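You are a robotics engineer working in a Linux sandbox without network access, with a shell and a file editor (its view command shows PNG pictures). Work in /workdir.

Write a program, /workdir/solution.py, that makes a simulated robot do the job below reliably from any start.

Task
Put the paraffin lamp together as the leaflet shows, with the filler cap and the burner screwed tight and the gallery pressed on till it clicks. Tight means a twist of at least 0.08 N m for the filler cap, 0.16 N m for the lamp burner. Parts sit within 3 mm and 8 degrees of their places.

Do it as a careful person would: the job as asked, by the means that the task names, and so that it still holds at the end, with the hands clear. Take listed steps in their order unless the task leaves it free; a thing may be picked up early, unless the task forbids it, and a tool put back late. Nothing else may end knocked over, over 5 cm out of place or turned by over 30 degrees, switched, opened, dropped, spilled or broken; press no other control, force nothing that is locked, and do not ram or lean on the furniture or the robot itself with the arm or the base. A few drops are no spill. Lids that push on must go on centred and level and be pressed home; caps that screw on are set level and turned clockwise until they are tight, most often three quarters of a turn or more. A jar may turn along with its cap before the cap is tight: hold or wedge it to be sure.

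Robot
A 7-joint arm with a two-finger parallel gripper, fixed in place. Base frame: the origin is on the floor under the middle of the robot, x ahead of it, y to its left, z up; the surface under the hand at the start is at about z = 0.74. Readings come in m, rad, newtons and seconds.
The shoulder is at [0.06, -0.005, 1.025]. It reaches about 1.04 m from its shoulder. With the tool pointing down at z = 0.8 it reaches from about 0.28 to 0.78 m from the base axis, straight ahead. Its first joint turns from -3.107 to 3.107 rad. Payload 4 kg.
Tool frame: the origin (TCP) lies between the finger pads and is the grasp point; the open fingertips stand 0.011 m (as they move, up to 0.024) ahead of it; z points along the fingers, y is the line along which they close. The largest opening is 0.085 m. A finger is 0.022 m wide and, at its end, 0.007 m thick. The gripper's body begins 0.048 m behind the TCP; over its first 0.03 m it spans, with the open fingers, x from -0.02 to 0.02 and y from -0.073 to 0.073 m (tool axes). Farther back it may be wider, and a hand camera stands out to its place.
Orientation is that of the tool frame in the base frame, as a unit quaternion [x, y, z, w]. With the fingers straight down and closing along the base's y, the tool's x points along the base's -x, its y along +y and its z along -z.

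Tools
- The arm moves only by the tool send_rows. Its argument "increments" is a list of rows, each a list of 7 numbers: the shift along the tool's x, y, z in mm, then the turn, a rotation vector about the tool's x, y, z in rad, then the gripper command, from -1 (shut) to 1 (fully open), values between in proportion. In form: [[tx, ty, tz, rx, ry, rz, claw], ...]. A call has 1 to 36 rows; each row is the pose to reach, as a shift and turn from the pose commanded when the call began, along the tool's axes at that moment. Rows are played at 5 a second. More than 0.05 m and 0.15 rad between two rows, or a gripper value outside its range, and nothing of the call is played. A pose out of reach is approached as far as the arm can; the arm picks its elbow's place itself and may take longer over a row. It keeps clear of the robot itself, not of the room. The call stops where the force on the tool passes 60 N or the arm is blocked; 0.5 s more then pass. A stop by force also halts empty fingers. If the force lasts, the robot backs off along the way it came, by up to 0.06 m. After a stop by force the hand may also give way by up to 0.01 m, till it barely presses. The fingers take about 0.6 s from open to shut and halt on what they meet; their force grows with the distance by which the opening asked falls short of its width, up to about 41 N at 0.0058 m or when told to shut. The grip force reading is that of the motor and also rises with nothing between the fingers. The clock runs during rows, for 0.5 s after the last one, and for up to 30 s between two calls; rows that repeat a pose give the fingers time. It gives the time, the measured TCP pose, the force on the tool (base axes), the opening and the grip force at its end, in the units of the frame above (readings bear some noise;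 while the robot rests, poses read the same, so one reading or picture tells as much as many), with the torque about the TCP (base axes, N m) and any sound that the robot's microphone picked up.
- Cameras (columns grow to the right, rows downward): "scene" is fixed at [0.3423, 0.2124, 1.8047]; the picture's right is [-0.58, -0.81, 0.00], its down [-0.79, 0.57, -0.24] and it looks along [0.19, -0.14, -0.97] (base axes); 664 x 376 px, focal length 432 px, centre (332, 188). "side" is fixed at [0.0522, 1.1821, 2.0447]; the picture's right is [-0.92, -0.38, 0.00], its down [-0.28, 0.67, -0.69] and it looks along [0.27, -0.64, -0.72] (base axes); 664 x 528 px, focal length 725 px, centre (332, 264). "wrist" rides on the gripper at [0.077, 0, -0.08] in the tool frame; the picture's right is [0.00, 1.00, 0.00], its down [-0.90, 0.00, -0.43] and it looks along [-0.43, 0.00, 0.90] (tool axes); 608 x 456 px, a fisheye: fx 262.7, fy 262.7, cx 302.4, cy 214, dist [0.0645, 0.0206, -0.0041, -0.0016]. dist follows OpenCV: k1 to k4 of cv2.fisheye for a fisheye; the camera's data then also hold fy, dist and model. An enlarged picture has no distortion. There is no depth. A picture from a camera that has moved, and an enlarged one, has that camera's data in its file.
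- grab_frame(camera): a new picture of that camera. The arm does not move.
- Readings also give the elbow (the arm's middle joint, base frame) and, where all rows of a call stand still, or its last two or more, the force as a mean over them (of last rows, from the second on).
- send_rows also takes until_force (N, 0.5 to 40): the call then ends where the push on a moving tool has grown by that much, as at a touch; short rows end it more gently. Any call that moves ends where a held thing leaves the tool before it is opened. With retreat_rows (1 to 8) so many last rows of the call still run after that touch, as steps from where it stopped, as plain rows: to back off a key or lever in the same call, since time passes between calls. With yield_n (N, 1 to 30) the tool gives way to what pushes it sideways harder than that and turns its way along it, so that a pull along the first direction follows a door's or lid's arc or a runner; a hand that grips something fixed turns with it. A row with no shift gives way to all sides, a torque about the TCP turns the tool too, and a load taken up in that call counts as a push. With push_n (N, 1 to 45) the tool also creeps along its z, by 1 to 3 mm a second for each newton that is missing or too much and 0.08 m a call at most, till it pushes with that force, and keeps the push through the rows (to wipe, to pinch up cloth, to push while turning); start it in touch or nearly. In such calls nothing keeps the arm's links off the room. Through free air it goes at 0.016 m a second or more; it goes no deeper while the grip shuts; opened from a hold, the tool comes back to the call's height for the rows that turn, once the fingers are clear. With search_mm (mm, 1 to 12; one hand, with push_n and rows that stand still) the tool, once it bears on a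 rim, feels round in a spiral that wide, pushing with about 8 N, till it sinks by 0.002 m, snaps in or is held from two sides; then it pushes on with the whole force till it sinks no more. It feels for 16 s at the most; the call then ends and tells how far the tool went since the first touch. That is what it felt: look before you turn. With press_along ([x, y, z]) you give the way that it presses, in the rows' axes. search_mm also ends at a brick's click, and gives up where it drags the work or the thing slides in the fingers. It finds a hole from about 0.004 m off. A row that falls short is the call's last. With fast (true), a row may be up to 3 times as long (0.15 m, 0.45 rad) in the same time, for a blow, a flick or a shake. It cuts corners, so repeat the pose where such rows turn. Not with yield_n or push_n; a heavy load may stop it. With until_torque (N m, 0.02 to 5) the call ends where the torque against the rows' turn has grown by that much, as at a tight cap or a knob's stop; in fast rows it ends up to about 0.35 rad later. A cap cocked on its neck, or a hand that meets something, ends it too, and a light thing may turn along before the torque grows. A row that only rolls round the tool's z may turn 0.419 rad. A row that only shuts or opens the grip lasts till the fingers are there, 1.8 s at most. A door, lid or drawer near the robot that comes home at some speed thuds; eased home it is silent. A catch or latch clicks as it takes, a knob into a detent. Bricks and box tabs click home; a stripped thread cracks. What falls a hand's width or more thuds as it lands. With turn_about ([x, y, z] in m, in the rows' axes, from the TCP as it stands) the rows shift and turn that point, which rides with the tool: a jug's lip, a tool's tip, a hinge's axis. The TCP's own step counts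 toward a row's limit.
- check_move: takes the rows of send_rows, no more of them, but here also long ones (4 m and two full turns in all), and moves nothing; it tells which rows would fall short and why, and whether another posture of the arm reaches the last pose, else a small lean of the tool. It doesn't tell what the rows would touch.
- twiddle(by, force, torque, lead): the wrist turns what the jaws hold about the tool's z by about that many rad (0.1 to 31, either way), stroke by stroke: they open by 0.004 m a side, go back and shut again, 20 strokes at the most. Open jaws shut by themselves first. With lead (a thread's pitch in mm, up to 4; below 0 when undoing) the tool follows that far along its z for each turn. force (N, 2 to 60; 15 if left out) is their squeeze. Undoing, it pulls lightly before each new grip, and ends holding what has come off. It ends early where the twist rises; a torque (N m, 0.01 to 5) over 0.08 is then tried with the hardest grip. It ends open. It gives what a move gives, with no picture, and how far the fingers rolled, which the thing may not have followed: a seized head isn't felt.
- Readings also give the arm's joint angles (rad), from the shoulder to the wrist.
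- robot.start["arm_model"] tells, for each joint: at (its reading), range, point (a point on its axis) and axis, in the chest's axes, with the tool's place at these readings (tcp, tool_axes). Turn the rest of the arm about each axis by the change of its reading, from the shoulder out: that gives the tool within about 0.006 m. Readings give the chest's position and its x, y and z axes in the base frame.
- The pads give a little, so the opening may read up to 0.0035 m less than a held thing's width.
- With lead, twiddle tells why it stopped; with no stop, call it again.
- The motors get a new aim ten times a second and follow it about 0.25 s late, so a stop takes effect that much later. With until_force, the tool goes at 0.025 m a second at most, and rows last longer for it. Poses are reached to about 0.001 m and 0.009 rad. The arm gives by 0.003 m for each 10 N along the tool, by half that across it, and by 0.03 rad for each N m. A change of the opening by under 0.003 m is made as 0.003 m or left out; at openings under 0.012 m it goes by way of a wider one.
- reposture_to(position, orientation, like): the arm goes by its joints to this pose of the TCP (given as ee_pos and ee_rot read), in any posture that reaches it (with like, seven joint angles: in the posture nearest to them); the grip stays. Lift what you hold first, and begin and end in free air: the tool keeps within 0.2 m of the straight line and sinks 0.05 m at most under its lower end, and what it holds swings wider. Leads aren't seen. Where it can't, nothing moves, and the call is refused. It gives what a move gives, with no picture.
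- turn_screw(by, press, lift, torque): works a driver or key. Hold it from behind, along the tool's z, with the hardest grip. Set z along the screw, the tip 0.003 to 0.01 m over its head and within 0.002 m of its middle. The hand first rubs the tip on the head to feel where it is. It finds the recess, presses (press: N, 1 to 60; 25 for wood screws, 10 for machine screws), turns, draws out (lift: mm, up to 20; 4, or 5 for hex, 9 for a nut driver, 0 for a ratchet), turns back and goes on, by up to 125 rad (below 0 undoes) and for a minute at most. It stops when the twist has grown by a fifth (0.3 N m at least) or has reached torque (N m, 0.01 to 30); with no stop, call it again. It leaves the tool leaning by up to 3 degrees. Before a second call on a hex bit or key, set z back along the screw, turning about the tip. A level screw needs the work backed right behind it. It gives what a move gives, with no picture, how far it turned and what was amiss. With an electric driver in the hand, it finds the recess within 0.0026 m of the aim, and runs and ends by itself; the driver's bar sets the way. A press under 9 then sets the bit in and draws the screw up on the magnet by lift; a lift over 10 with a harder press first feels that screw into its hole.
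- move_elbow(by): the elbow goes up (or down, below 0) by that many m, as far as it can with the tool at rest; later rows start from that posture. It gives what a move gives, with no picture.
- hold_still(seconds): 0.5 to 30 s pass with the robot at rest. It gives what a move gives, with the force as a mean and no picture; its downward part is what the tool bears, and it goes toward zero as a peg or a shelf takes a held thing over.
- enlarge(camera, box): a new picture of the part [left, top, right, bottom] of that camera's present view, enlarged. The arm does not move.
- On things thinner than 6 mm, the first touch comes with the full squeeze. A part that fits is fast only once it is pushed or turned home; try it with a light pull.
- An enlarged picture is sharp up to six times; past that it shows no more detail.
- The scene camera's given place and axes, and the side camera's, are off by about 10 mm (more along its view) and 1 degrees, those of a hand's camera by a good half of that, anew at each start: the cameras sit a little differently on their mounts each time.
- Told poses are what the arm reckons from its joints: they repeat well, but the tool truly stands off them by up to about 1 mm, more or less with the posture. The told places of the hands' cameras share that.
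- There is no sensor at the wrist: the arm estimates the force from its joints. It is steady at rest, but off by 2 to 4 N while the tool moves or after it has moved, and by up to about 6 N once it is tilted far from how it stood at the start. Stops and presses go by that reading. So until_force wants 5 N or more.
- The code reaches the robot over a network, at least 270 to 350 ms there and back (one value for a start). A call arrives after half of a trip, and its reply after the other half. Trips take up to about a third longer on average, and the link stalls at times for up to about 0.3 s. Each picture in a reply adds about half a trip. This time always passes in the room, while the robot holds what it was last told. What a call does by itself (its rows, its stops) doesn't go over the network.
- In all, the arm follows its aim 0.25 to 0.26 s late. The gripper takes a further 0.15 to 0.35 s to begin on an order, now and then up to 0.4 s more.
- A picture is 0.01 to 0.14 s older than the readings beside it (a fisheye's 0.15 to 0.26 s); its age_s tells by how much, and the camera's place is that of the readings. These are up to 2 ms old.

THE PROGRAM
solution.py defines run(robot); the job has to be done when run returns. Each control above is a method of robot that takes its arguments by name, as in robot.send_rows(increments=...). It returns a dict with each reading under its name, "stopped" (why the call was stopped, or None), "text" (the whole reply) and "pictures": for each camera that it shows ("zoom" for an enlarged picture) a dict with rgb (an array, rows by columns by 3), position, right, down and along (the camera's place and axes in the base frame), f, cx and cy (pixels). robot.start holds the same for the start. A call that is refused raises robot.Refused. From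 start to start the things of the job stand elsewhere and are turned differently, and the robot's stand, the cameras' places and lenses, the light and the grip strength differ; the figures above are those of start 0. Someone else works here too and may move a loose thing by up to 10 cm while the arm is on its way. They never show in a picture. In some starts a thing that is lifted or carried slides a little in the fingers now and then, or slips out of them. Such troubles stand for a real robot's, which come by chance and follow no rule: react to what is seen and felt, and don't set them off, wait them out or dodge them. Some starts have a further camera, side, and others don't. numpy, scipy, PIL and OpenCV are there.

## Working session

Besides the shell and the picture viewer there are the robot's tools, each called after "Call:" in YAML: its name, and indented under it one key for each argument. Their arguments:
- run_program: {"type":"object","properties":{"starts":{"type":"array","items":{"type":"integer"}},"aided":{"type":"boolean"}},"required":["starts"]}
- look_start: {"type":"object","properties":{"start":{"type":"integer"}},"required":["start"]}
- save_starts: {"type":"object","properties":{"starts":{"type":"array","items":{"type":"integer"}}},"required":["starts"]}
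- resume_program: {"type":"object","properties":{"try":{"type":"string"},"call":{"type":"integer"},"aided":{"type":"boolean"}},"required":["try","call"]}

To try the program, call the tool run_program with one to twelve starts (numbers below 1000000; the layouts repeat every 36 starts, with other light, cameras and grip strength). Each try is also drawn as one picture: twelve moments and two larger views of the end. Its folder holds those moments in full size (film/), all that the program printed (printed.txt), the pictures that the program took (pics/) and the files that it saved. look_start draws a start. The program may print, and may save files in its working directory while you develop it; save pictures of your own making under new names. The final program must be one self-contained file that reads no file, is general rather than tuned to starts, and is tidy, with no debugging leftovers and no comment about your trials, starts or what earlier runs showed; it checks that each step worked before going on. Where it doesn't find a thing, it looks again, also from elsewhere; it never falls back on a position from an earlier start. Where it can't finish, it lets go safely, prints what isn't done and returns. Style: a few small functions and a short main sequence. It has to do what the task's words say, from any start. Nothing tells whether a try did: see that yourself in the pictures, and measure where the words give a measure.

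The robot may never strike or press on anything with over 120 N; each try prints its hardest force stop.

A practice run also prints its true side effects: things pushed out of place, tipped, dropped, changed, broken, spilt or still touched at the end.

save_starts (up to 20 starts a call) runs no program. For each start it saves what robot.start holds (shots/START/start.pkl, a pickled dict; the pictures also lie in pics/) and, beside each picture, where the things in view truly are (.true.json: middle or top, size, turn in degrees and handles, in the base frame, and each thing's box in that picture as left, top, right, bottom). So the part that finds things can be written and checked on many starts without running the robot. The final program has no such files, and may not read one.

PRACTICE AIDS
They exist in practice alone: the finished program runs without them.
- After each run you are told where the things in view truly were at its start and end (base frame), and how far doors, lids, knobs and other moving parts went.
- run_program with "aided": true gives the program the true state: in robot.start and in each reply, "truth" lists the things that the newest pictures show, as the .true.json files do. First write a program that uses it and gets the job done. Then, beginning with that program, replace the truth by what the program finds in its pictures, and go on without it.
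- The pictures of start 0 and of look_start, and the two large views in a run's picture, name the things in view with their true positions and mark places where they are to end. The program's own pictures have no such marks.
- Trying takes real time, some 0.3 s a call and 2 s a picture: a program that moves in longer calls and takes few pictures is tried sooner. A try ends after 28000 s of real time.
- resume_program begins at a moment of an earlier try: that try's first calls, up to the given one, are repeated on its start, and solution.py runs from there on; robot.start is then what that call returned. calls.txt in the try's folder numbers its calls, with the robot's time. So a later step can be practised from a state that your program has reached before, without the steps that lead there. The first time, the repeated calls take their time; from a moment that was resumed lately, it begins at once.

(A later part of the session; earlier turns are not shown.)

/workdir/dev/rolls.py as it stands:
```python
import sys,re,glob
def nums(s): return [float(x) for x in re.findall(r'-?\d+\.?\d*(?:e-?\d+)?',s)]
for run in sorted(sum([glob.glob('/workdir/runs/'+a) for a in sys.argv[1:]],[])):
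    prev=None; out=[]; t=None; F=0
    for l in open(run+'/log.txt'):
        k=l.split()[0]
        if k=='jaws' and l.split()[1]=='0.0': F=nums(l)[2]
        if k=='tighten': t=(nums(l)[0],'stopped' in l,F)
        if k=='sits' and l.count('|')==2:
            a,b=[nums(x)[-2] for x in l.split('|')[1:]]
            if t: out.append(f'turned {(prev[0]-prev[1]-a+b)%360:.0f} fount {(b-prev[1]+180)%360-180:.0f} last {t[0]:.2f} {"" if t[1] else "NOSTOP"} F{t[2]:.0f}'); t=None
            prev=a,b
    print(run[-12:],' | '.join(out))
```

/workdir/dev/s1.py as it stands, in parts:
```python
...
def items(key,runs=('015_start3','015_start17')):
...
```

Call:
run_program:
  starts: [1000,1001,1002,1003,1004,1005,1006,1007,1008,1009,1010,1011]
  aided: false

```text
start 1000: the program ran to its end; ended at 880 s after 411 calls; force stops 0; side effects: none; picture: runs/040_start1000/film.png
truly, at the start (base frame, m): green lamp fount middle [0.61, -0.16, 0.804], turned -90.0 degrees; wick sleeve middle [0.592, 0.048, 0.771], turned -90.0 degrees; flame spreader middle [0.672, 0.044, 0.765], turned -90.0 degrees; shade ring middle [0.594, -0.394, 0.749], turned -86.0 degrees; glass chimney middle [0.495, -0.475, 0.805], turned 61.0 degrees; white lamp shade middle [0.717, -0.479, 0.787], turned -86.0 degrees; smoke cap middle [0.752, 0.049, 0.759], turned -90.0 degrees; filler cap middle [0.495, 0.141, 0.747], turned 24.0 degrees; lamp burner middle [0.672, 0.164, 0.769], turned -90.0 degrees; chimney gallery middle [0.752, 0.164, 0.754], turned 0.0 degrees; blue lamp tray middle [0.672, 0.104, 0.752], turned -90.0 degrees
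truly, at the end (base frame, m): green lamp fount middle [0.611, -0.161, 0.804], turned -96.0 degrees; wick sleeve middle [0.611, -0.161, 0.843], turned -116.0 degrees; flame spreader middle [0.611, -0.161, 0.869], turned -111.0 degrees; shade ring middle [0.611, -0.161, 0.85], turned -76.0 degrees; glass chimney middle [0.611, -0.16, 0.927], turned 92.0 degrees; white lamp shade middle [0.612, -0.16, 0.891], turned -66.0 degrees; smoke cap middle [0.61, -0.16, 0.998], turned -110.0 degrees; filler cap middle [0.573, -0.191, 0.824], turned 4.0 degrees; lamp burner middle [0.608, -0.165, 0.842], turned 55.0 degrees; chimney gallery middle [0.611, -0.161, 0.867], turned -30.0 degrees
The lamp is assembled.

start 1001: the program ran to its end; ended at 876 s after 409 calls; force stops 0; side effects: none; picture: runs/040_start1001/film.png
truly, at the start (base frame, m): green lamp fount middle [0.61, -0.16, 0.804], turned -90.0 degrees; wick sleeve middle [0.57, 0.03, 0.771], turned -90.0 degrees; flame spreader middle [0.65, 0.025, 0.765], turned -90.0 degrees; shade ring middle [0.592, -0.357, 0.749], turned -90.0 degrees; glass chimney middle [0.459, -0.541, 0.805], turned 31.0 degrees; white lamp shade middle [0.708, -0.451, 0.787], turned -90.0 degrees; smoke cap middle [0.73, 0.03, 0.759], turned -90.0 degrees; filler cap middle [0.463, 0.199, 0.747], turned -151.0 degrees; lamp burner middle [0.65, 0.145, 0.769], turned -90.0 degrees; chimney gallery middle [0.73, 0.145, 0.754], turned 0.0 degrees; blue lamp tray middle [0.65, 0.085, 0.752], turned -90.0 degrees
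truly, at the end (base frame, m): green lamp fount middle [0.611, -0.161, 0.804], turned -91.0 degrees; wick sleeve middle [0.611, -0.16, 0.843], turned -111.0 degrees; flame spreader middle [0.611, -0.16, 0.869], turned -109.0 degrees; shade ring middle [0.61, -0.16, 0.85], turned -76.0 degrees; glass chimney middle [0.611, -0.161, 0.927], turned 68.0 degrees; white lamp shade middle [0.611, -0.16, 0.891], turned -71.0 degrees; smoke cap middle [0.611, -0.16, 0.998], turned -109.0 degrees; filler cap middle [0.576, -0.194, 0.824], turned -177.0 degrees; lamp burner middle [0.608, -0.165, 0.842], turned 59.0 degrees; chimney gallery middle [0.611, -0.161, 0.867], turned -29.0 degrees; blue lamp tray middle [0.65, 0.085, 0.752], turned -90.0 degrees
The lamp is assembled.

start 1002: the program ran to its end; ended at 887 s after 433 calls; force stops 0; side effects: none; picture: runs/040_start1002/film.png
truly, at the start (base frame, m): green lamp fount middle [0.69, 0.06, 0.804], turned 90.0 degrees; wick sleeve middle [0.73, -0.13, 0.771], turned 90.0 degrees; flame spreader middle [0.65, -0.125, 0.765], turned 90.0 degrees; shade ring middle [0.708, 0.257, 0.749], turned 90.0 degrees; glass chimney middle [0.809, 0.422, 0.805], turned -23.0 degrees; white lamp shade middle [0.592, 0.351, 0.787], turned 90.0 degrees; smoke cap middle [0.57, -0.13, 0.759], turned 90.0 degrees; filler cap middle [0.804, -0.335, 0.747], turned -143.0 degrees; lamp burner middle [0.65, -0.246, 0.769], turned 90.0 degrees; chimney gallery middle [0.57, -0.245, 0.754], turned 180.0 degrees; lamp leaflet middle [0.385, 0.03, 0.873], turned 92.0 degrees
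truly, at the end (base frame, m): green lamp fount middle [0.692, 0.061, 0.804], turned 85.0 degrees; wick sleeve middle [0.692, 0.061, 0.843], turned 103.0 degrees; flame spreader middle [0.692, 0.061, 0.869], turned 107.0 degrees; shade ring middle [0.693, 0.061, 0.85], turned 65.0 degrees; glass chimney middle [0.693, 0.061, 0.927], turned -47.0 degrees; white lamp shade middle [0.694, 0.061, 0.891], turned 62.0 degrees; smoke cap middle [0.692, 0.061, 0.998], turned 109.0 degrees; filler cap middle [0.729, 0.092, 0.824], turned -93.0 degrees; lamp burner middle [0.69, 0.066, 0.842], turned -67.0 degrees; chimney gallery middle [0.692, 0.061, 0.867], turned -150.0 degrees; lamp leaflet middle [0.385, 0.03, 0.873], turned 92.0 degrees; blue lamp tray middle [0.65, -0.185, 0.752], turned 90.0 degrees; red lamp tray middle [0.65, 0.305, 0.745], turned 90.0 degrees
The lamp is assembled.

start 1003: the program ran to its end; ended at 931 s after 462 calls; force stops 0; side effects: none; picture: runs/040_start1003/film.png
truly, at the start (base frame, m): green lamp fount middle [0.61, -0.16, 0.804], turned -90.0 degrees; wick sleeve middle [0.587, 0.044, 0.771], turned -90.0 degrees; flame spreader middle [0.667, 0.039, 0.765], turned -90.0 degrees; shade ring middle [0.604, -0.37, 0.749], turned -102.0 degrees; glass chimney middle [0.47, -0.554, 0.805], turned -75.0 degrees; white lamp shade middle [0.697, -0.486, 0.787], turned -102.0 degrees; smoke cap middle [0.747, 0.044, 0.759], turned -90.0 degrees; filler cap middle [0.572, 0.109, 0.751], turned 44.0 degrees; lamp burner middle [0.667, 0.16, 0.769], turned -90.0 degrees; chimney gallery middle [0.747, 0.159, 0.754], turned 0.0 degrees
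truly, at the end (base frame, m): green lamp fount middle [0.611, -0.162, 0.804], turned -98.0 degrees; wick sleeve middle [0.612, -0.163, 0.843], turned -118.0 degrees; flame spreader middle [0.612, -0.162, 0.869], turned -111.0 degrees; shade ring middle [0.611, -0.162, 0.85], turned -76.0 degrees; glass chimney middle [0.611, -0.161, 0.927], turned -37.0 degrees; white lamp shade middle [0.612, -0.161, 0.891], turned -82.0 degrees; smoke cap middle [0.611, -0.162, 0.998], turned -110.0 degrees; filler cap middle [0.573, -0.191, 0.824], turned 72.0 degrees; lamp burner middle [0.608, -0.166, 0.842], turned 53.0 degrees; chimney gallery middle [0.611, -0.162, 0.867], turned -28.0 degrees
The lamp is assembled.

start 1004: the program ran to its end; ended at 986 s after 470 calls; force stops 0; side effects: none; picture: runs/040_start1004/film.png
truly, at the start (base frame, m): green lamp fount middle [0.56, -0.11, 0.804], turned -90.0 degrees; wick sleeve middle [0.524, 0.102, 0.771], turned -93.0 degrees; flame spreader middle [0.603, 0.092, 0.765], turned -93.0 degrees; shade ring middle [0.543, -0.324, 0.749], turned -90.0 degrees; glass chimney middle [0.447, -0.479, 0.805], turned 36.0 degrees; white lamp shade middle [0.659, -0.417, 0.787], turned -90.0 degrees; smoke cap middle [0.684, 0.092, 0.759], turned -93.0 degrees; filler cap middle [0.545, 0.167, 0.751], turned -80.0 degrees; lamp burner middle [0.611, 0.212, 0.769], turned -93.0 degrees; chimney gallery middle [0.69, 0.207, 0.754], turned -3.0 degrees; blue lamp tray middle [0.607, 0.152, 0.752], turned -93.0 degrees
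truly, at the end (base frame, m): green lamp fount middle [0.559, -0.111, 0.804], turned -92.0 degrees; wick sleeve middle [0.56, -0.11, 0.843], turned -125.0 degrees; flame spreader middle [0.56, -0.111, 0.869], turned -116.0 degrees; shade ring middle [0.56, -0.111, 0.85], turned -73.0 degrees; glass chimney middle [0.56, -0.111, 0.927], turned 75.0 degrees; white lamp shade middle [0.561, -0.111, 0.891], turned -67.0 degrees; smoke cap middle [0.56, -0.11, 0.998], turned -114.0 degrees; filler cap middle [0.524, -0.144, 0.825], turned -106.0 degrees; lamp burner middle [0.557, -0.115, 0.842], turned 63.0 degrees; chimney gallery middle [0.559, -0.111, 0.867], turned -27.0 degrees
The lamp is assembled.

start 1005: the program ran to its end; ended at 992 s after 475 calls; force stops 0; side effects: none; picture: runs/040_start1005/film.png
truly, at the start (base frame, m): green lamp fount middle [0.633, -0.033, 0.804], turned -176.0 degrees; wick sleeve middle [0.726, -0.268, 0.771], turned 84.0 degrees; flame spreader middle [0.647, -0.255, 0.765], turned 84.0 degrees; shade ring middle [0.7, 0.169, 0.749], turned 91.0 degrees; glass chimney middle [0.859, 0.332, 0.805], turned 176.0 degrees; white lamp shade middle [0.583, 0.261, 0.787], turned 91.0 degrees; smoke cap middle [0.567, -0.251, 0.759], turned 84.0 degrees; filler cap middle [0.714, -0.343, 0.751], turned -126.0 degrees; lamp burner middle [0.635, -0.374, 0.769], turned 84.0 degrees; chimney gallery middle [0.555, -0.366, 0.754], turned 174.0 degrees; lamp leaflet middle [0.386, -0.037, 0.873], turned 88.0 degrees; red lamp tray middle [0.642, 0.216, 0.745], turned 91.0 degrees
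truly, at the end (base frame, m): green lamp fount middle [0.632, -0.033, 0.804], turned 164.0 degrees; wick sleeve middle [0.631, -0.033, 0.843], turned 94.0 degrees; flame spreader middle [0.632, -0.033, 0.869], turned 104.0 degrees; shade ring middle [0.632, -0.034, 0.85], turned 51.0 degrees; glass chimney middle [0.632, -0.032, 0.927], turned 153.0 degrees; white lamp shade middle [0.633, -0.034, 0.891], turned 57.0 degrees; smoke cap middle [0.632, -0.033, 0.998], turned 98.0 degrees; filler cap middle [0.609, 0.009, 0.824], turned -152.0 degrees; lamp burner middle [0.631, -0.028, 0.842], turned -82.0 degrees; chimney gallery middle [0.632, -0.033, 0.867], turned -153.0 degrees; lamp leaflet middle [0.386, -0.037, 0.873], turned 88.0 degrees; red lamp tray middle [0.642, 0.216, 0.745], turned 91.0 degrees
truly, parts that move: barrel pump handle turns from 0 (shut) to 40 (open) degrees: -0 at the start, -0 to -0 on the way, -0 at the end
The lamp is assembled.

start 1006: the program ran to its end; ended at 964 s after 473 calls; force stops 0; side effects: none; picture: runs/040_start1006/film.png
truly, at the start (base frame, m): green lamp fount middle [0.609, -0.027, 0.804], turned -1.0 degrees; wick sleeve middle [0.73, -0.18, 0.771], turned 90.0 degrees; flame spreader middle [0.65, -0.175, 0.765], turned 90.0 degrees; shade ring middle [0.708, 0.207, 0.749], turned 90.0 degrees; glass chimney middle [0.716, 0.415, 0.805], turned 121.0 degrees; white lamp shade middle [0.592, 0.301, 0.787], turned 90.0 degrees; smoke cap middle [0.57, -0.18, 0.759], turned 90.0 degrees; filler cap middle [0.812, -0.246, 0.747], turned 48.0 degrees; lamp burner middle [0.65, -0.296, 0.769], turned 90.0 degrees; chimney gallery middle [0.57, -0.295, 0.754], turned 180.0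 degrees; lamp leaflet middle [0.405, -0.092, 0.873], turned 90.0 degrees
truly, at the end (base frame, m): green lamp fount middle [0.613, -0.026, 0.804], turned -8.0 degrees; wick sleeve middle [0.613, -0.026, 0.843], turned 101.0 degrees; flame spreader middle [0.613, -0.026, 0.869], turned 104.0 degrees; shade ring middle [0.613, -0.025, 0.85], turned 47.0 degrees; glass chimney middle [0.614, -0.026, 0.927], turned 82.0 degrees; white lamp shade middle [0.614, -0.026, 0.891], turned 58.0 degrees; smoke cap middle [0.613, -0.026, 0.998], turned 107.0 degrees; filler cap middle [0.641, -0.064, 0.824], turned 31.0 degrees; lamp burner middle [0.612, -0.02, 0.842], turned -81.0 degrees; chimney gallery middle [0.613, -0.026, 0.867], turned -153.0 degrees; lamp leaflet middle [0.405, -0.092, 0.873], turned 90.0 degrees; blue lamp tray middle [0.65, -0.235, 0.752], turned 90.0 degrees
truly, parts that move: barrel pump handle turns from 0 (shut) to 40 (open) degrees: -0 at the start, -0 to -0 on the way, -0 at the end
The lamp is assembled.

start 1007: the program ran to its end; ended at 965 s after 486 calls; force stops 0; side effects: none; picture: runs/040_start1007/film.png
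truly, at the start (base frame, m): green lamp fount middle [0.69, -0.04, 0.804], turned 90.0 degrees; wick sleeve middle [0.73, -0.23, 0.771], turned 90.0 degrees; flame spreader middle [0.65, -0.225, 0.765], turned 90.0 degrees; shade ring middle [0.716, 0.184, 0.749], turned 91.0 degrees; glass chimney middle [0.804, 0.304, 0.805], turned -165.0 degrees; white lamp shade middle [0.598, 0.276, 0.787], turned 91.0 degrees; smoke cap middle [0.57, -0.23, 0.759], turned 90.0 degrees; filler cap middle [0.711, -0.305, 0.751], turned 41.0 degrees; lamp burner middle [0.65, -0.346, 0.769], turned 90.0 degrees; chimney gallery middle [0.57, -0.345, 0.754], turned 180.0 degrees; lamp leaflet middle [0.388, -0.09, 0.873], turned 85.0 degrees; blue lamp tray middle [0.65, -0.285, 0.752], turned 90.0 degrees
truly, at the end (base frame, m): green lamp fount middle [0.69, -0.04, 0.804], turned 90.0 degrees; wick sleeve middle [0.69, -0.041, 0.843], turned 107.0 degrees; flame spreader middle [0.691, -0.04, 0.869], turned 93.0 degrees; shade ring middle [0.69, -0.04, 0.85], turned 56.0 degrees; glass chimney middle [0.691, -0.04, 0.927], turned 160.0 degrees; white lamp shade middle [0.691, -0.041, 0.891], turned 60.0 degrees; smoke cap middle [0.691, -0.04, 0.998], turned 111.0 degrees; filler cap middle [0.724, -0.006, 0.824], turned 40.0 degrees; lamp burner middle [0.688, -0.035, 0.842], turned -64.0 degrees; chimney gallery middle [0.69, -0.04, 0.867], turned -149.0 degrees; lamp leaflet middle [0.388, -0.09, 0.873], turned 85.0 degrees; blue lamp tray middle [0.65, -0.285, 0.752], turned 90.0 degrees
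truly, parts that move: barrel pump handle turns from 0 (shut) to 40 (open) degrees: -0 at the start, -0 to -0 on the way, -0 at the end
The lamp is assembled.

start 1008: the program ran to its end; ended at 867 s after 410 calls; force stops 0; side effects: none; picture: runs/040_start1008/film.png
truly, at the start (base frame, m): green lamp fount middle [0.634, 0.116, 0.804], turned 79.0 degrees; wick sleeve middle [0.528, 0.292, 0.771], turned -92.0 degrees; flame spreader middle [0.608, 0.284, 0.765], turned -92.0 degrees; shade ring middle [0.542, -0.107, 0.749], turned -90.0 degrees; glass chimney middle [0.534, -0.318, 0.805], turned 160.0 degrees; white lamp shade middle [0.658, -0.201, 0.787], turned -90.0 degrees; smoke cap middle [0.688, 0.286, 0.759], turned -92.0 degrees; filler cap middle [0.407, 0.448, 0.747], turned -57.0 degrees; lamp burner middle [0.613, 0.404, 0.769], turned -92.0 degrees; chimney gallery middle [0.693, 0.401, 0.754], turned -2.0 degrees
truly, at the end (base frame, m): green lamp fount middle [0.634, 0.116, 0.804], turned 77.0 degrees; wick sleeve middle [0.635, 0.116, 0.843], turned -112.0 degrees; flame spreader middle [0.634, 0.116, 0.869], turned -109.0 degrees; shade ring middle [0.634, 0.116, 0.85], turned -49.0 degrees; glass chimney middle [0.634, 0.116, 0.927], turned -155.0 degrees; white lamp shade middle [0.635, 0.115, 0.891], turned -60.0 degrees; smoke cap middle [0.634, 0.116, 0.998], turned -106.0 degrees; filler cap middle [0.675, 0.142, 0.824], turned -100.0 degrees; lamp burner middle [0.632, 0.112, 0.842], turned 63.0 degrees; chimney gallery middle [0.634, 0.116, 0.867], turned -24.0 degrees; lamp leaflet middle [0.865, 0.128, 0.873], turned -93.0 degrees; blue lamp tray middle [0.61, 0.344, 0.752], turned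 -92.0 degrees; red lamp tray middle [0.6, -0.155, 0.745], turned -90.0 degrees
The lamp is assembled.

start 1009: the program ran to its end; ended at 870 s after 410 calls; force stops 0; side effects: none; picture: runs/040_start1009/film.png
truly, at the start (base frame, m): green lamp fount middle [0.619, -0.121, 0.804], turned -99.0 degrees; wick sleeve middle [0.52, 0.08, 0.771], turned -90.0 degrees; flame spreader middle [0.6, 0.075, 0.765], turned -90.0 degrees; shade ring middle [0.553, -0.305, 0.749], turned -93.0 degrees; glass chimney middle [0.526, -0.439, 0.809], turned -46.0 degrees; white lamp shade middle [0.664, -0.405, 0.787], turned -93.0 degrees; smoke cap middle [0.68, 0.08, 0.759], turned -90.0 degrees; filler cap middle [0.537, 0.23, 0.751], turned -122.0 degrees; lamp burner middle [0.6, 0.195, 0.769], turned -90.0 degrees; chimney gallery middle [0.68, 0.195, 0.754], turned 0.0 degrees; blue lamp tray middle [0.6, 0.135, 0.752], turned -90.0 degrees
truly, at the end (base frame, m): green lamp fount middle [0.621, -0.123, 0.804], turned -108.0 degrees; wick sleeve middle [0.621, -0.123, 0.843], turned -119.0 degrees; flame spreader middle [0.622, -0.122, 0.869], turned -111.0 degrees; shade ring middle [0.621, -0.123, 0.85], turned -72.0 degrees; glass chimney middle [0.62, -0.122, 0.927], turned -18.0 degrees; white lamp shade middle [0.622, -0.122, 0.891], turned -68.0 degrees; smoke cap middle [0.621, -0.122, 0.998], turned -110.0 degrees; filler cap middle [0.578, -0.144, 0.824], turned -149.0 degrees; lamp burner middle [0.618, -0.127, 0.842], turned 56.0 degrees; chimney gallery middle [0.621, -0.123, 0.867], turned -30.0 degrees; lamp leaflet middle [0.864, -0.108, 0.873], turned -87.0 degrees; blue lamp tray middle [0.6, 0.135, 0.752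], turned -90.0 degrees; red lamp tray middle [0.609, -0.356, 0.745], turned -93.0 degrees
The lamp is assembled.

start 1010: the program ran to its end; ended at 944 s after 464 calls; force stops 0; side effects: none; picture: runs/040_start1010/film.png
truly, at the start (base frame, m): green lamp fount middle [0.56, -0.11, 0.804], turned -90.0 degrees; wick sleeve middle [0.52, 0.08, 0.771], turned -90.0 degrees; flame spreader middle [0.6, 0.075, 0.765], turned -90.0 degrees; shade ring middle [0.552, -0.318, 0.749], turned -97.0 degrees; glass chimney middle [0.493, -0.447, 0.809], turned -137.0 degrees; white lamp shade middle [0.656, -0.425, 0.787], turned -97.0 degrees; smoke cap middle [0.68, 0.08, 0.759], turned -90.0 degrees; filler cap middle [0.433, 0.271, 0.747], turned 113.0 degrees; lamp burner middle [0.6, 0.195, 0.769], turned -90.0 degrees; chimney gallery middle [0.68, 0.195, 0.754], turned 0.0 degrees; blue lamp tray middle [0.6, 0.135, 0.752], turned -90.0 degrees
truly, at the end (base frame, m): green lamp fount middle [0.563, -0.112, 0.804], turned -95.0 degrees; wick sleeve middle [0.563, -0.112, 0.843], turned -137.0 degrees; flame spreader middle [0.563, -0.112, 0.869], turned -111.0 degrees; shade ring middle [0.562, -0.112, 0.85], turned -68.0 degrees; glass chimney middle [0.563, -0.112, 0.927], turned -104.0 degrees; white lamp shade middle [0.563, -0.113, 0.891], turned -74.0 degrees; smoke cap middle [0.563, -0.112, 0.998], turned -110.0 degrees; filler cap middle [0.526, -0.143, 0.824], turned 75.0 degrees; lamp burner middle [0.56, -0.117, 0.842], turned 61.0 degrees; chimney gallery middle [0.563, -0.112, 0.867], turned -30.0 degrees; blue lamp tray middle [0.6, 0.135, 0.752], turned -90.0 degrees
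The lamp is assembled.

start 1011: the program ran to its end; ended at 829 s after 409 calls; force stops 0; side effects: none; picture: runs/040_start1011/film.png
truly, at the start (base frame, m): green lamp fount middle [0.63, 0.129, 0.804], turned -89.0 degrees; wick sleeve middle [0.73, -0.08, 0.771], turned 90.0 degrees; flame spreader middle [0.65, -0.075, 0.765], turned 90.0 degrees; shade ring middle [0.708, 0.307, 0.749], turned 90.0 degrees; glass chimney middle [0.704, 0.437, 0.809], turned -45.0 degrees; white lamp shade middle [0.592, 0.401, 0.787], turned 90.0 degrees; smoke cap middle [0.57, -0.08, 0.759], turned 90.0 degrees; filler cap middle [0.767, -0.297, 0.747], turned -20.0 degrees; lamp burner middle [0.65, -0.196, 0.769], turned 90.0 degrees; chimney gallery middle [0.57, -0.195, 0.754], turned 180.0 degrees; lamp leaflet middle [0.392, 0.099, 0.873], turned 95.0 degrees; red lamp tray middle [0.65, 0.355, 0.745], turned 90.0 degrees
truly, at the end (base frame, m): green lamp fount middle [0.63, 0.128, 0.804], turned -92.0 degrees; wick sleeve middle [0.63, 0.128, 0.843], turned 108.0 degrees; flame spreader middle [0.63, 0.128, 0.869], turned 110.0 degrees; shade ring middle [0.63, 0.128, 0.85], turned 73.0 degrees; glass chimney middle [0.63, 0.128, 0.927], turned -66.0 degrees; white lamp shade middle [0.631, 0.128, 0.891], turned 66.0 degrees; smoke cap middle [0.63, 0.129, 0.998], turned 112.0 degrees; filler cap middle [0.595, 0.095, 0.824], turned 12.0 degrees; lamp burner middle [0.627, 0.133, 0.842], turned -62.0 degrees; chimney gallery middle [0.63, 0.128, 0.867], turned -147.0 degrees; lamp leaflet middle [0.392, 0.099, 0.873], turned 95.0 degrees; blue lamp tray middle [0.65, -0.135, 0.752], turned 90.0 degrees; red lamp tray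 middle [0.65, 0.355, 0.745], turned 90.0 degrees
The lamp is assembled.
```

```bash
cd /workdir; ls runs/040_start1005 runs/040_start1005/film; cat runs/040_start1005/printed.txt; head -30 runs/040_start1005/calls.txt | cut -c1-250; grep -c . runs/040_start1005/calls.txt; grep -il thud runs/040*/*.txt
```

```text
runs/040_start1005:
calls.txt
film
film.png
pics
printed.txt
solution.py

runs/040_start1005/film:
00_0s.png
01_38s.png
02_62s.png
03_101s.png
04_180s.png
05_224s.png
06_333s.png
07_414s.png
08_586s.png
09_801s.png
10_889s.png
11_992s.png
The lamp is assembled.
1 1.1 s send_rows
2 9.9 s reposture_to
3 11.5 s send_rows
4 12.9 s hold_still
5 13.2 s grab_frame
6 16.2 s send_rows
7 17.6 s hold_still
8 18.0 s grab_frame
9 20.1 s send_rows
10 21.5 s hold_still
11 21.9 s grab_frame
12 24.0 s send_rows
13 25.3 s hold_still
14 25.7 s grab_frame
15 27.6 s send_rows
16 29.0 s hold_still
17 29.5 s grab_frame
18 31.5 s send_rows
19 32.9 s hold_still
20 33.2 s grab_frame
21 36.2 s send_rows
22 37.6 s hold_still
23 38.0 s grab_frame
24 40.2 s send_rows
25 41.6 s hold_still
26 42.0 s grab_frame
27 44.1 s send_rows
28 45.5 s hold_still
29 45.9 s grab_frame
30 48.7 s send_rows
475
```

View /workdir/runs/040_start1005/film.png

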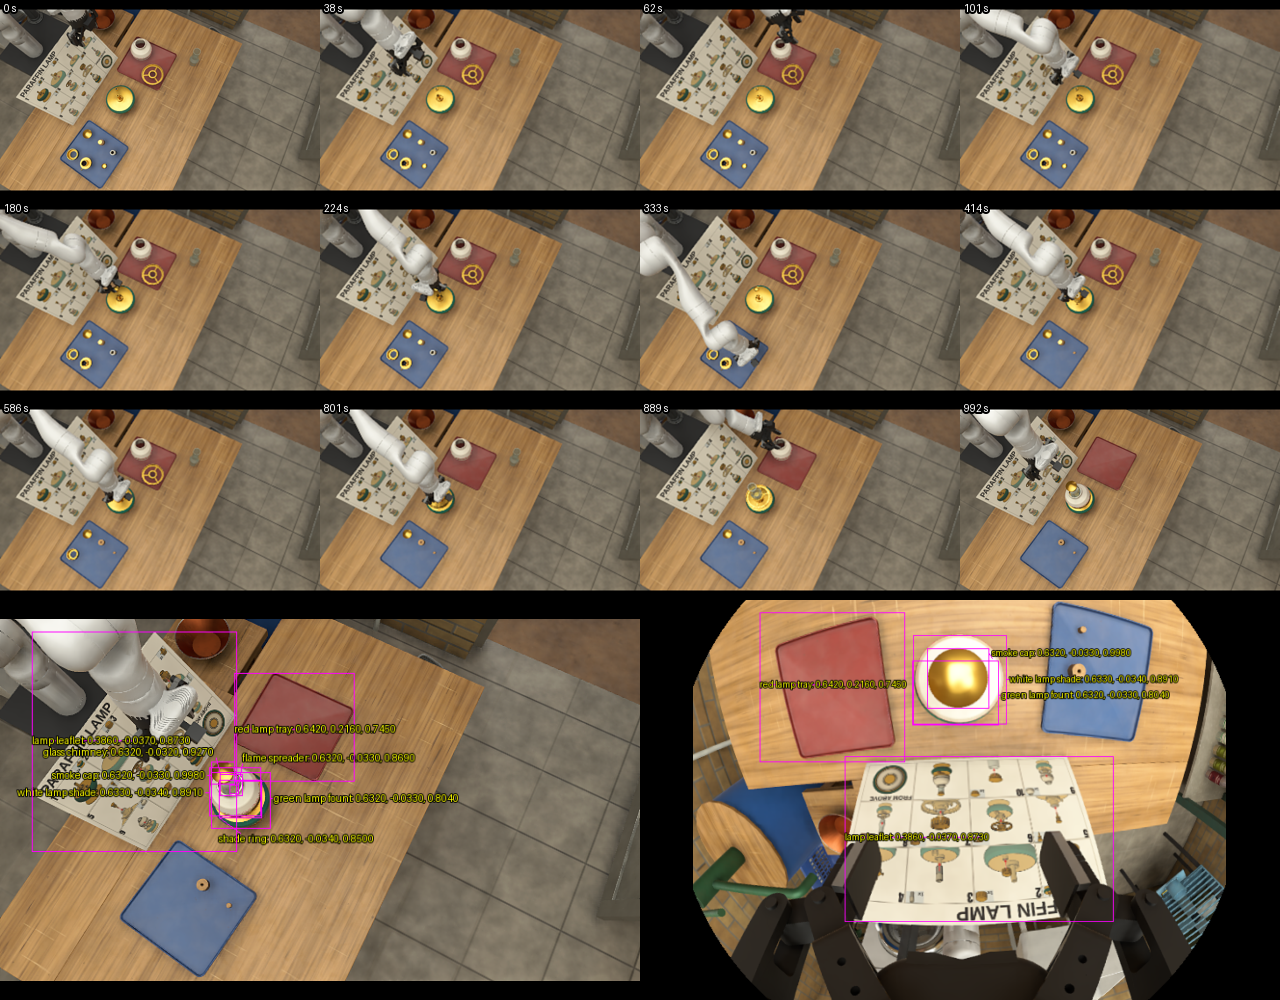

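```bash
cd /workdir && cat > dev/extra.py <<'E'
import sys,glob,os
for run in sorted(sum([glob.glob('/workdir/runs/'+a) for a in sys.argv[1:]],[])):
    L=[l.split() for l in open(run+'/calls.txt')]
    names=[l[3] for l in L]
    g=[i for i,n in enumerate(names) if n=='grab_frame']
    starts=[i for k,i in enumerate(g) if k and i-g[k-1]>8]
    tw=[i for i,n in enumerate(names) if n=='twiddle']
    groups=[1+sum(1 for a,b in zip(tw,tw[1:]) if b-a>8)] 
    en=[i for i,n in enumerate(names) if n=='enlarge']
    print(os.path.basename(run),len(L),'twiddles',len(tw),'groups',groups,'enl',len(en),'resurveys at',[(L[i][0],L[i][1],'after enl',sum(e<i for e in en)) for i in starts])
E
python3 dev/extra.py '040*'; ls runs/040_start1005/pics | head -50; sed -n 60,75p runs/040_start1005/calls.txt
```

```text
040_start1000 411 twiddles 18 groups [2] enl 74 resurveys at []
040_start1001 409 twiddles 17 groups [2] enl 74 resurveys at []
040_start1002 433 twiddles 18 groups [2] enl 79 resurveys at []
040_start1003 462 twiddles 17 groups [2] enl 76 resurveys at [('288', '651.4', 'after enl', 46)]
040_start1004 470 twiddles 17 groups [2] enl 78 resurveys at [('180', '402.3', 'after enl', 26)]
040_start1005 475 twiddles 17 groups [2] enl 78 resurveys at [('269', '636.8', 'after enl', 41)]
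040_start1006 473 twiddles 17 groups [2] enl 78 resurveys at [('180', '396.3', 'after enl', 26)]
040_start1007 486 twiddles 17 groups [2] enl 81 resurveys at [('352', '740.8', 'after enl', 59)]
040_start1008 410 twiddles 17 groups [2] enl 74 resurveys at []
040_start1009 410 twiddles 17 groups [2] enl 74 resurveys at []
040_start1010 464 twiddles 18 groups [2] enl 76 resurveys at [('172', '384.4', 'after enl', 24)]
040_start1011 409 twiddles 17 groups [2] enl 74 resurveys at []
000_scene.json
000_scene.png
000_side.json
000_side.png
000_wrist.json
000_wrist.png
006_wrist.json
006_wrist.png
010_wrist.json
010_wrist.png
014_wrist.json
014_wrist.png
017_wrist.json
017_wrist.png
021_wrist.json
021_wrist.png
025_wrist.json
025_wrist.png
028_wrist.json
028_wrist.png
032_wrist.json
032_wrist.png
036_wrist.json
036_wrist.png
040_wrist.json
040_wrist.png
043_wrist.json
043_wrist.png
047_wrist.json
047_wrist.png
051_wrist.json
051_wrist.png
054_wrist.json
054_wrist.png
059_zoom.json
059_zoom.png
063_zoom.json
063_zoom.png
067_zoom.json
067_zoom.png
071_zoom.json
071_zoom.png
075_zoom.json
075_zoom.png
078_zoom.json
078_zoom.png
082_zoom.json
082_zoom.png
087_zoom.json
087_zoom.png
60 104.2 s send_rows
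61 105.6 s hold_still
62 106.1 s enlarge
63 108.9 s send_rows
64 110.3 s hold_still
65 110.7 s enlarge
66 138.9 s send_rows
67 140.0 s send_rows
68 141.3 s hold_still
69 141.8 s enlarge
70 143.8 s send_rows
71 145.0 s send_rows
72 150.8 s send_rows
73 152.1 s hold_still
74 152.5 s enlarge
75 154.7 s send_rows
```

```bash
cd /workdir && cat > dev/strip_pics.py <<'E'
import sys,glob,os
from PIL import Image, ImageDraw
spec={'1002':None,'1003':46,'1004':26,'1005':41,'1006':26,'1007':59,'1010':24}
rows=[]
for s,k in spec.items():
    if k is None: continue
    z=sorted(glob.glob(f'/workdir/runs/040_start{s}/pics/*_zoom.png'))
    row=Image.new('RGB',(8*190,190))
    for j,f in enumerate(z[k-5:k+3]):
        im=Image.open(f).convert('RGB'); im.thumbnail((188,188)); d=ImageDraw.Draw(im); d.text((2,2),s+' '+os.path.basename(f)[:3]+(' after' if j>=5 else ''),fill=(255,0,255))
        row.paste(im,(j*190,0))
    rows.append(row)
M=Image.new('RGB',(8*190,190*len(rows)))
for i,r in enumerate(rows): M.paste(r,(0,190*i))
M.save('/workdir/v/extra040.png')
E
python3 dev/strip_pics.py
```

```text
(no output)
```

View /workdir/v/extra040.png

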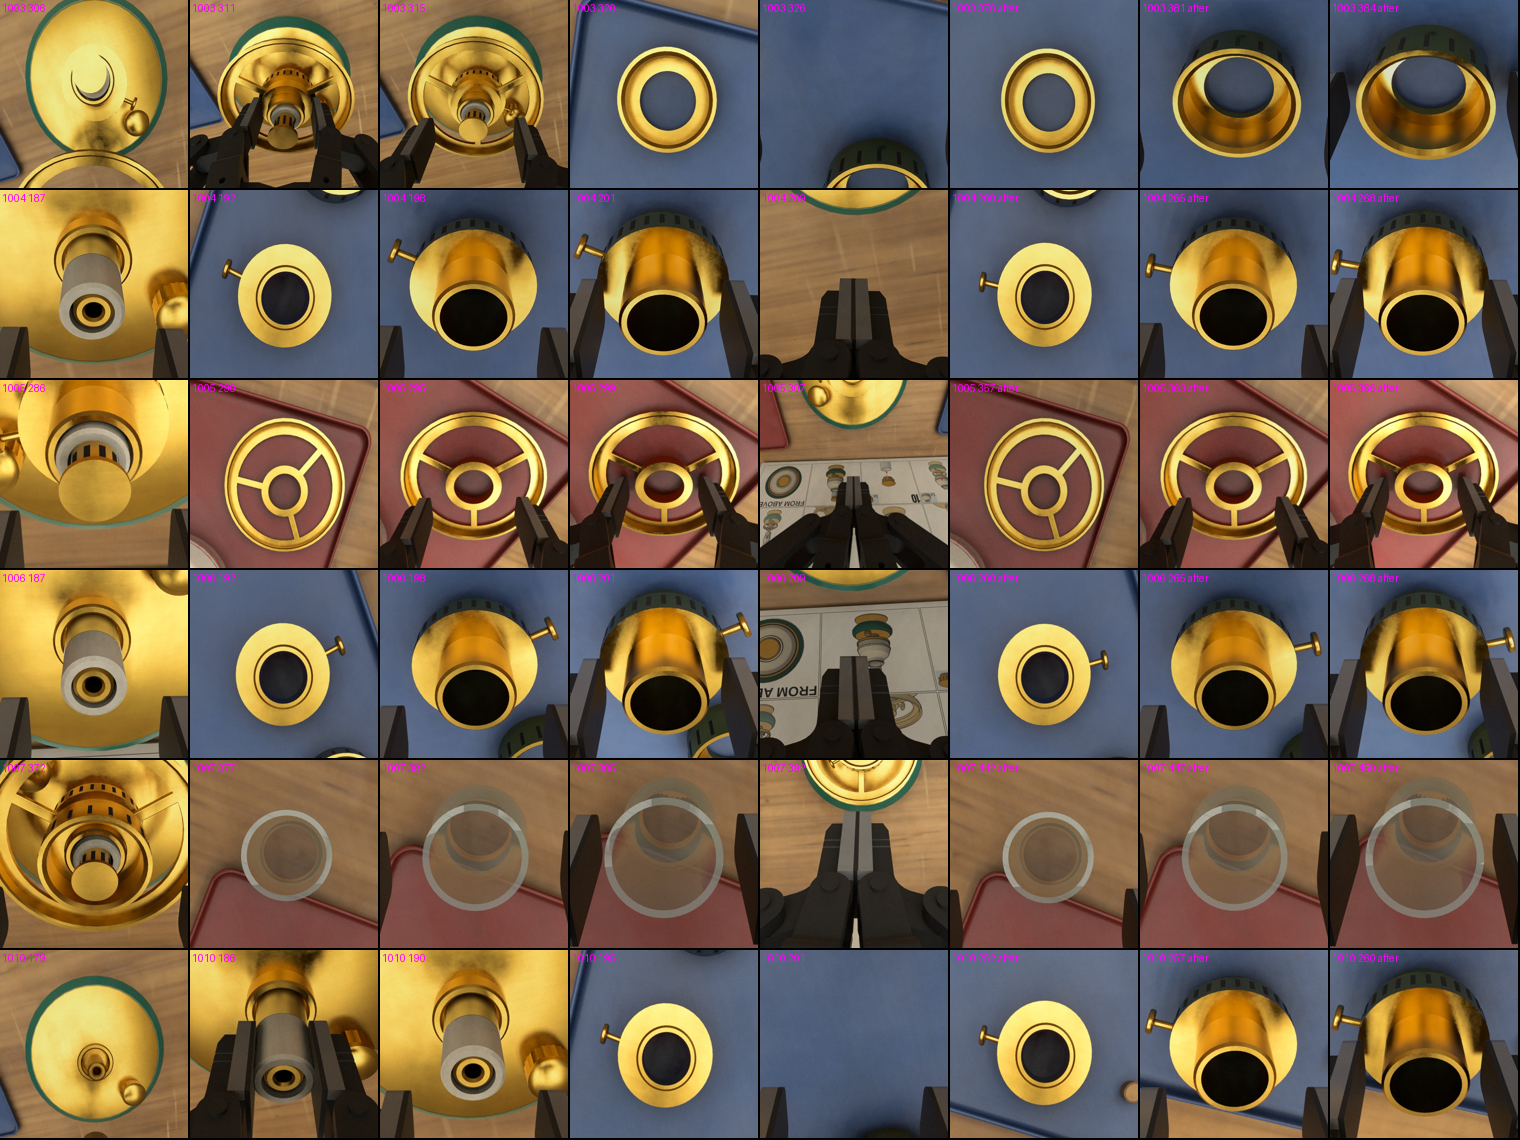

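```bash
cd /workdir && cp solution.py dev/final7.py && cp dev/main.py dev/main7.py && cp dev/main.py solution.py
```

```text
(no output)
```

Call:
run_program:
  starts: [1002,1005]
  aided: true

```text
start 1002: the program ran to its end; ended at 840 s after 412 calls; force stops 0; side effects: none; picture: runs/041_start1002/film.png
truly, at the start (base frame, m): green lamp fount middle [0.69, 0.06, 0.804], turned 90.0 degrees; wick sleeve middle [0.73, -0.13, 0.771], turned 90.0 degrees; flame spreader middle [0.65, -0.125, 0.765], turned 90.0 degrees; shade ring middle [0.708, 0.257, 0.749], turned 90.0 degrees; glass chimney middle [0.809, 0.422, 0.805], turned -23.0 degrees; white lamp shade middle [0.592, 0.351, 0.787], turned 90.0 degrees; smoke cap middle [0.57, -0.13, 0.759], turned 90.0 degrees; filler cap middle [0.804, -0.335, 0.747], turned -143.0 degrees; lamp burner middle [0.65, -0.246, 0.769], turned 90.0 degrees; chimney gallery middle [0.57, -0.245, 0.754], turned 180.0 degrees; lamp leaflet middle [0.385, 0.03, 0.873], turned 92.0 degrees
truly, at the end (base frame, m): green lamp fount middle [0.692, 0.061, 0.804], turned 87.0 degrees; wick sleeve middle [0.693, 0.061, 0.843], turned 106.0 degrees; flame spreader middle [0.692, 0.061, 0.869], turned 107.0 degrees; shade ring middle [0.692, 0.061, 0.85], turned 65.0 degrees; glass chimney middle [0.693, 0.061, 0.927], turned -47.0 degrees; white lamp shade middle [0.693, 0.06, 0.891], turned 62.0 degrees; smoke cap middle [0.693, 0.061, 0.998], turned 109.0 degrees; filler cap middle [0.727, 0.093, 0.824], turned -90.0 degrees; lamp burner middle [0.69, 0.066, 0.842], turned -65.0 degrees; chimney gallery middle [0.692, 0.061, 0.867], turned -149.0 degrees; lamp leaflet middle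 [0.385, 0.03, 0.873], turned 92.0 degrees; blue lamp tray middle [0.65, -0.185, 0.752], turned 90.0 degrees; red lamp tray middle [0.65, 0.305, 0.745], turned 90.0 degrees
The lamp is assembled.

start 1005: the program ran to its end; ended at 976 s after 464 calls; force stops 0; side effects: none; picture: runs/041_start1005/film.png
truly, at the start (base frame, m): green lamp fount middle [0.633, -0.033, 0.804], turned -176.0 degrees; wick sleeve middle [0.726, -0.268, 0.771], turned 84.0 degrees; flame spreader middle [0.647, -0.255, 0.765], turned 84.0 degrees; shade ring middle [0.7, 0.169, 0.749], turned 91.0 degrees; glass chimney middle [0.859, 0.332, 0.805], turned 176.0 degrees; white lamp shade middle [0.583, 0.261, 0.787], turned 91.0 degrees; smoke cap middle [0.567, -0.251, 0.759], turned 84.0 degrees; filler cap middle [0.714, -0.343, 0.751], turned -126.0 degrees; lamp burner middle [0.635, -0.374, 0.769], turned 84.0 degrees; chimney gallery middle [0.555, -0.366, 0.754], turned 174.0 degrees; lamp leaflet middle [0.386, -0.037, 0.873], turned 88.0 degrees; red lamp tray middle [0.642, 0.216, 0.745], turned 91.0 degrees
truly, at the end (base frame, m): green lamp fount middle [0.632, -0.034, 0.804], turned 168.0 degrees; wick sleeve middle [0.632, -0.034, 0.843], turned 98.0 degrees; flame spreader middle [0.632, -0.034, 0.869], turned 104.0 degrees; shade ring middle [0.631, -0.034, 0.85], turned 116.0 degrees; glass chimney middle [0.633, -0.034, 0.927], turned 150.0 degrees; white lamp shade middle [0.633, -0.035, 0.891], turned 61.0 degrees; smoke cap middle [0.633, -0.035, 0.998], turned 107.0 degrees; filler cap middle [0.605, 0.006, 0.824], turned -148.0 degrees; lamp burner middle [0.631, -0.029, 0.842], turned -77.0 degrees; chimney gallery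 middle [0.632, -0.034, 0.867], turned -146.0 degrees; lamp leaflet middle [0.386, -0.037, 0.873], turned 88.0 degrees; red lamp tray middle [0.642, 0.216, 0.745], turned 91.0 degrees
truly, parts that move: barrel pump handle turns from 0 (shut) to 40 (open) degrees: -0 at the start, -0 to -0 on the way, -0 at the end
The lamp is assembled.
```

```bash
cd /workdir && cp dev/final7.py solution.py; python3 dev/rolls.py '041*'; grep -E 'TWIDDLE|tighten|sits|==|LOST|HEARD' runs/041_start1005/log.txt | cut -c1-250 | head -40; diff <(cut -d' ' -f4 runs/040_start1002/calls.txt) <(cut -d' ' -f4 runs/041_start1002/calls.txt)
```

```text
41_start1002 turned 0 fount -1 last 0.07  F39 | turned 179 fount -2 last 0.68 NOSTOP F40
41_start1005 turned 1 fount -5 last 0.12  F44 | turned 179 fount -11 last 0.67 NOSTOP F44
== filler cap 110.8 26.03
  sits [ 0.09  0.38 -0.78] top [-0.06  0.43 -0.78] tilt 0.6 0.95 | true [0.597, -0.001, 0.828] foot 0.821 yaw -132.0 tilt 0 | true [0.633, -0.033, 0.804] foot 0.74 yaw -176.0 tilt 0
  TWIDDLE 1.4 yaw -0.7 err [ 0.56 -0.18 -1.44] None
  TWIDDLE 2.79 yaw -0.7 err [-0.14  0.82 -0.84] None
  TWIDDLE 4.19 yaw -0.7 err [ 0.56 -0.18 -1.74] None
  TWIDDLE 5.58 yaw -0.7 err [ 0.36  1.02 -1.74] None
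  TWIDDLE 6.98 yaw -0.7 err [-0.34  0.42 -2.64] None
  TWIDDLE 8.38 yaw -0.7 err [ 0.56  0.62 -3.34] None
  TWIDDLE 9.77 yaw -0.7 err [-0.04  0.82 -3.34] None
  TWIDDLE 11.17 yaw -0.7 err [ 0.26 -0.38 -4.84] None
  TWIDDLE 12.21 yaw -0.68 err [ 0.96  0.62 -4.54] the twist at the wrist rose to the torque asked for
  tighten 0.12 err [ 0.36  0.52 -4.24] [-0.24, 0.31, 0.01] [0.7, 2.2, 0.0] stopped in row 10: the torque grew by the amount asked; the 
  sits [-0.29  1.41  0.23] top [-0.48  1.51  0.22] tilt 0.83 0.76 | true [0.596, 0.0, 0.824] foot 0.817 yaw -138.0 tilt 0 | true [0.629, -0.035, 0.804] foot 0.74 yaw 179.0 tilt 0
== wick sleeve 307.2 27.99
  sits [ 0.03 -0.3   0.14] top [ 0.15 -0.09  0.14] tilt 0.25 0.87 | true [0.63, -0.035, 0.843] foot 0.816 yaw 108.0 tilt 0 | true [0.629, -0.035, 0.804] foot 0.74 yaw 179.0 tilt 0
== lamp burner 359.0 29.21
  sits [ 0.19 -0.09 -0.19] top [-0.15  0.03 -0.19] tilt 0.41 0.92 | true [0.631, -0.04, 0.847] foot 0.822 yaw 113.0 tilt 0 | true [0.629, -0.035, 0.804] foot 0.74 yaw 179.0 tilt 0
  TWIDDLE 2.01 yaw -1.0 err [-0.02  0.21 -0.71] None
  TWIDDLE 4.01 yaw -1.0 err [ 0.08  0.21 -0.61] None
  TWIDDLE 6.02 yaw -1.0 err [-0.12  0.61 -2.31] None
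  TWIDDLE 8.03 yaw -0.99 err [ 0.28 -0.29 -3.21] None
  TWIDDLE 10.04 yaw -1.0 err [ 0.08  0.31 -3.91] None
  TWIDDLE 12.04 yaw -1.0 err [-0.02  0.11 -4.81] None
  TWIDDLE 14.05 yaw -1.0 err [-0.12  0.11 -5.61] None
  TWIDDLE 15.5 yaw -0.48 err [ 0.38 -0.09 -6.01] the twist at the wrist rose to the torque asked for
  tighten 0.67 err [ 2.28  0.61 -7.51] [0.26, 0.27, 0.41] [1.0, -1.0, 12.3] 
  sits [2.71 0.26 1.  ] top [2.4  0.66 1.  ] tilt 0.58 0.91 | true [0.631, -0.029, 0.842] foot 0.817 yaw -77.0 tilt 0 | true [0.632, -0.034, 0.804] foot 0.74 yaw 168.0 tilt 0
== flame spreader 541.8 30.82
  sits [-0.2  -0.35  0.41] top [-0.39 -0.21  0.41] tilt 0.37 0.95 | true [0.632, -0.034, 0.869] foot 0.851 yaw 104.0 tilt 0 | true [0.632, -0.034, 0.804] foot 0.74 yaw 168.0 tilt 0
== shade ring 590.7 32.13
  sits [0.46 0.17 0.15] top [0.46 0.16 0.15] tilt 0.08 0.87 | true [0.631, -0.034, 0.85] foot 0.845 yaw 116.0 tilt 0 | true [0.632, -0.034, 0.804] foot 0.74 yaw 168.0 tilt 0
== chimney gallery 740.1 48.76
  sits [ 0.66 -0.07  0.2 ] top [ 0.71 -0.01  0.2 ] tilt 0.22 0.91 | true [0.632, -0.034, 0.868] foot 0.858 yaw -147.0 tilt 0 | true [0.632, -0.034, 0.804] foot 0.74 yaw 168.0 tilt 0
  HEARD ['heard: snap']
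  sits [ 0.48 -0.59  0.58] top [ 0.45 -0.52  0.58] tilt 0.2 0.89 | true [0.632, -0.034, 0.867] foot 0.857 yaw -146.0 tilt 0 | true [0.632, -0.034, 0.804] foot 0.74 yaw 168.0 tilt 0
== glass chimney 806.8 51.02
  sits [ 0.93 -0.02  0.24] top [1.02 0.4  0.24] tilt 0.19 0.95 | true [0.633, -0.034, 0.927] foot 0.862 yaw 150.0 tilt 0 | true [0.632, -0.034, 0.804] foot 0.74 yaw 168.0 tilt 0
== white lamp shade 853.3 53.1
  sits [ 1.22 -0.62 -0.69] top [ 0.8  -0.21 -0.69] tilt 0.39 0.99 | true [0.633, -0.035, 0.891] foot 0.848 yaw 61.0 tilt 0 | true [0.632, -0.034, 0.804] foot 0.74 yaw 168.0 tilt 0
== smoke cap 914.5 55.19
118,119d117
< twiddle
< send_rows
155a154
> send_rows
239,258d237
< send_rows
< send_rows
< hold_still
< enlarge
< send_rows
< send_rows
< send_rows
< hold_still
< enlarge
< hold_still
< enlarge
< send_rows
< send_rows
< send_rows
< hold_still
< enlarge
< send_rows
< send_rows
< hold_still
< enlarge
```

```bash
cd /workdir && python3 - <<'E'
import glob,os
from PIL import Image, ImageDraw
z=sorted(glob.glob('/workdir/runs/040_start1002/pics/*_zoom.png'))[7:]
M=Image.new('RGB',(12*130,130*6))
for j,f in enumerate(z):
    im=Image.open(f).convert('RGB'); im.thumbnail((128,128)); ImageDraw.Draw(im).text((2,2),os.path.basename(f)[:3],fill=(255,0,255)); M.paste(im,(j%12*130,j//12*130))
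M.save('v/z1002.png')
E
```

```text
(no output)
```

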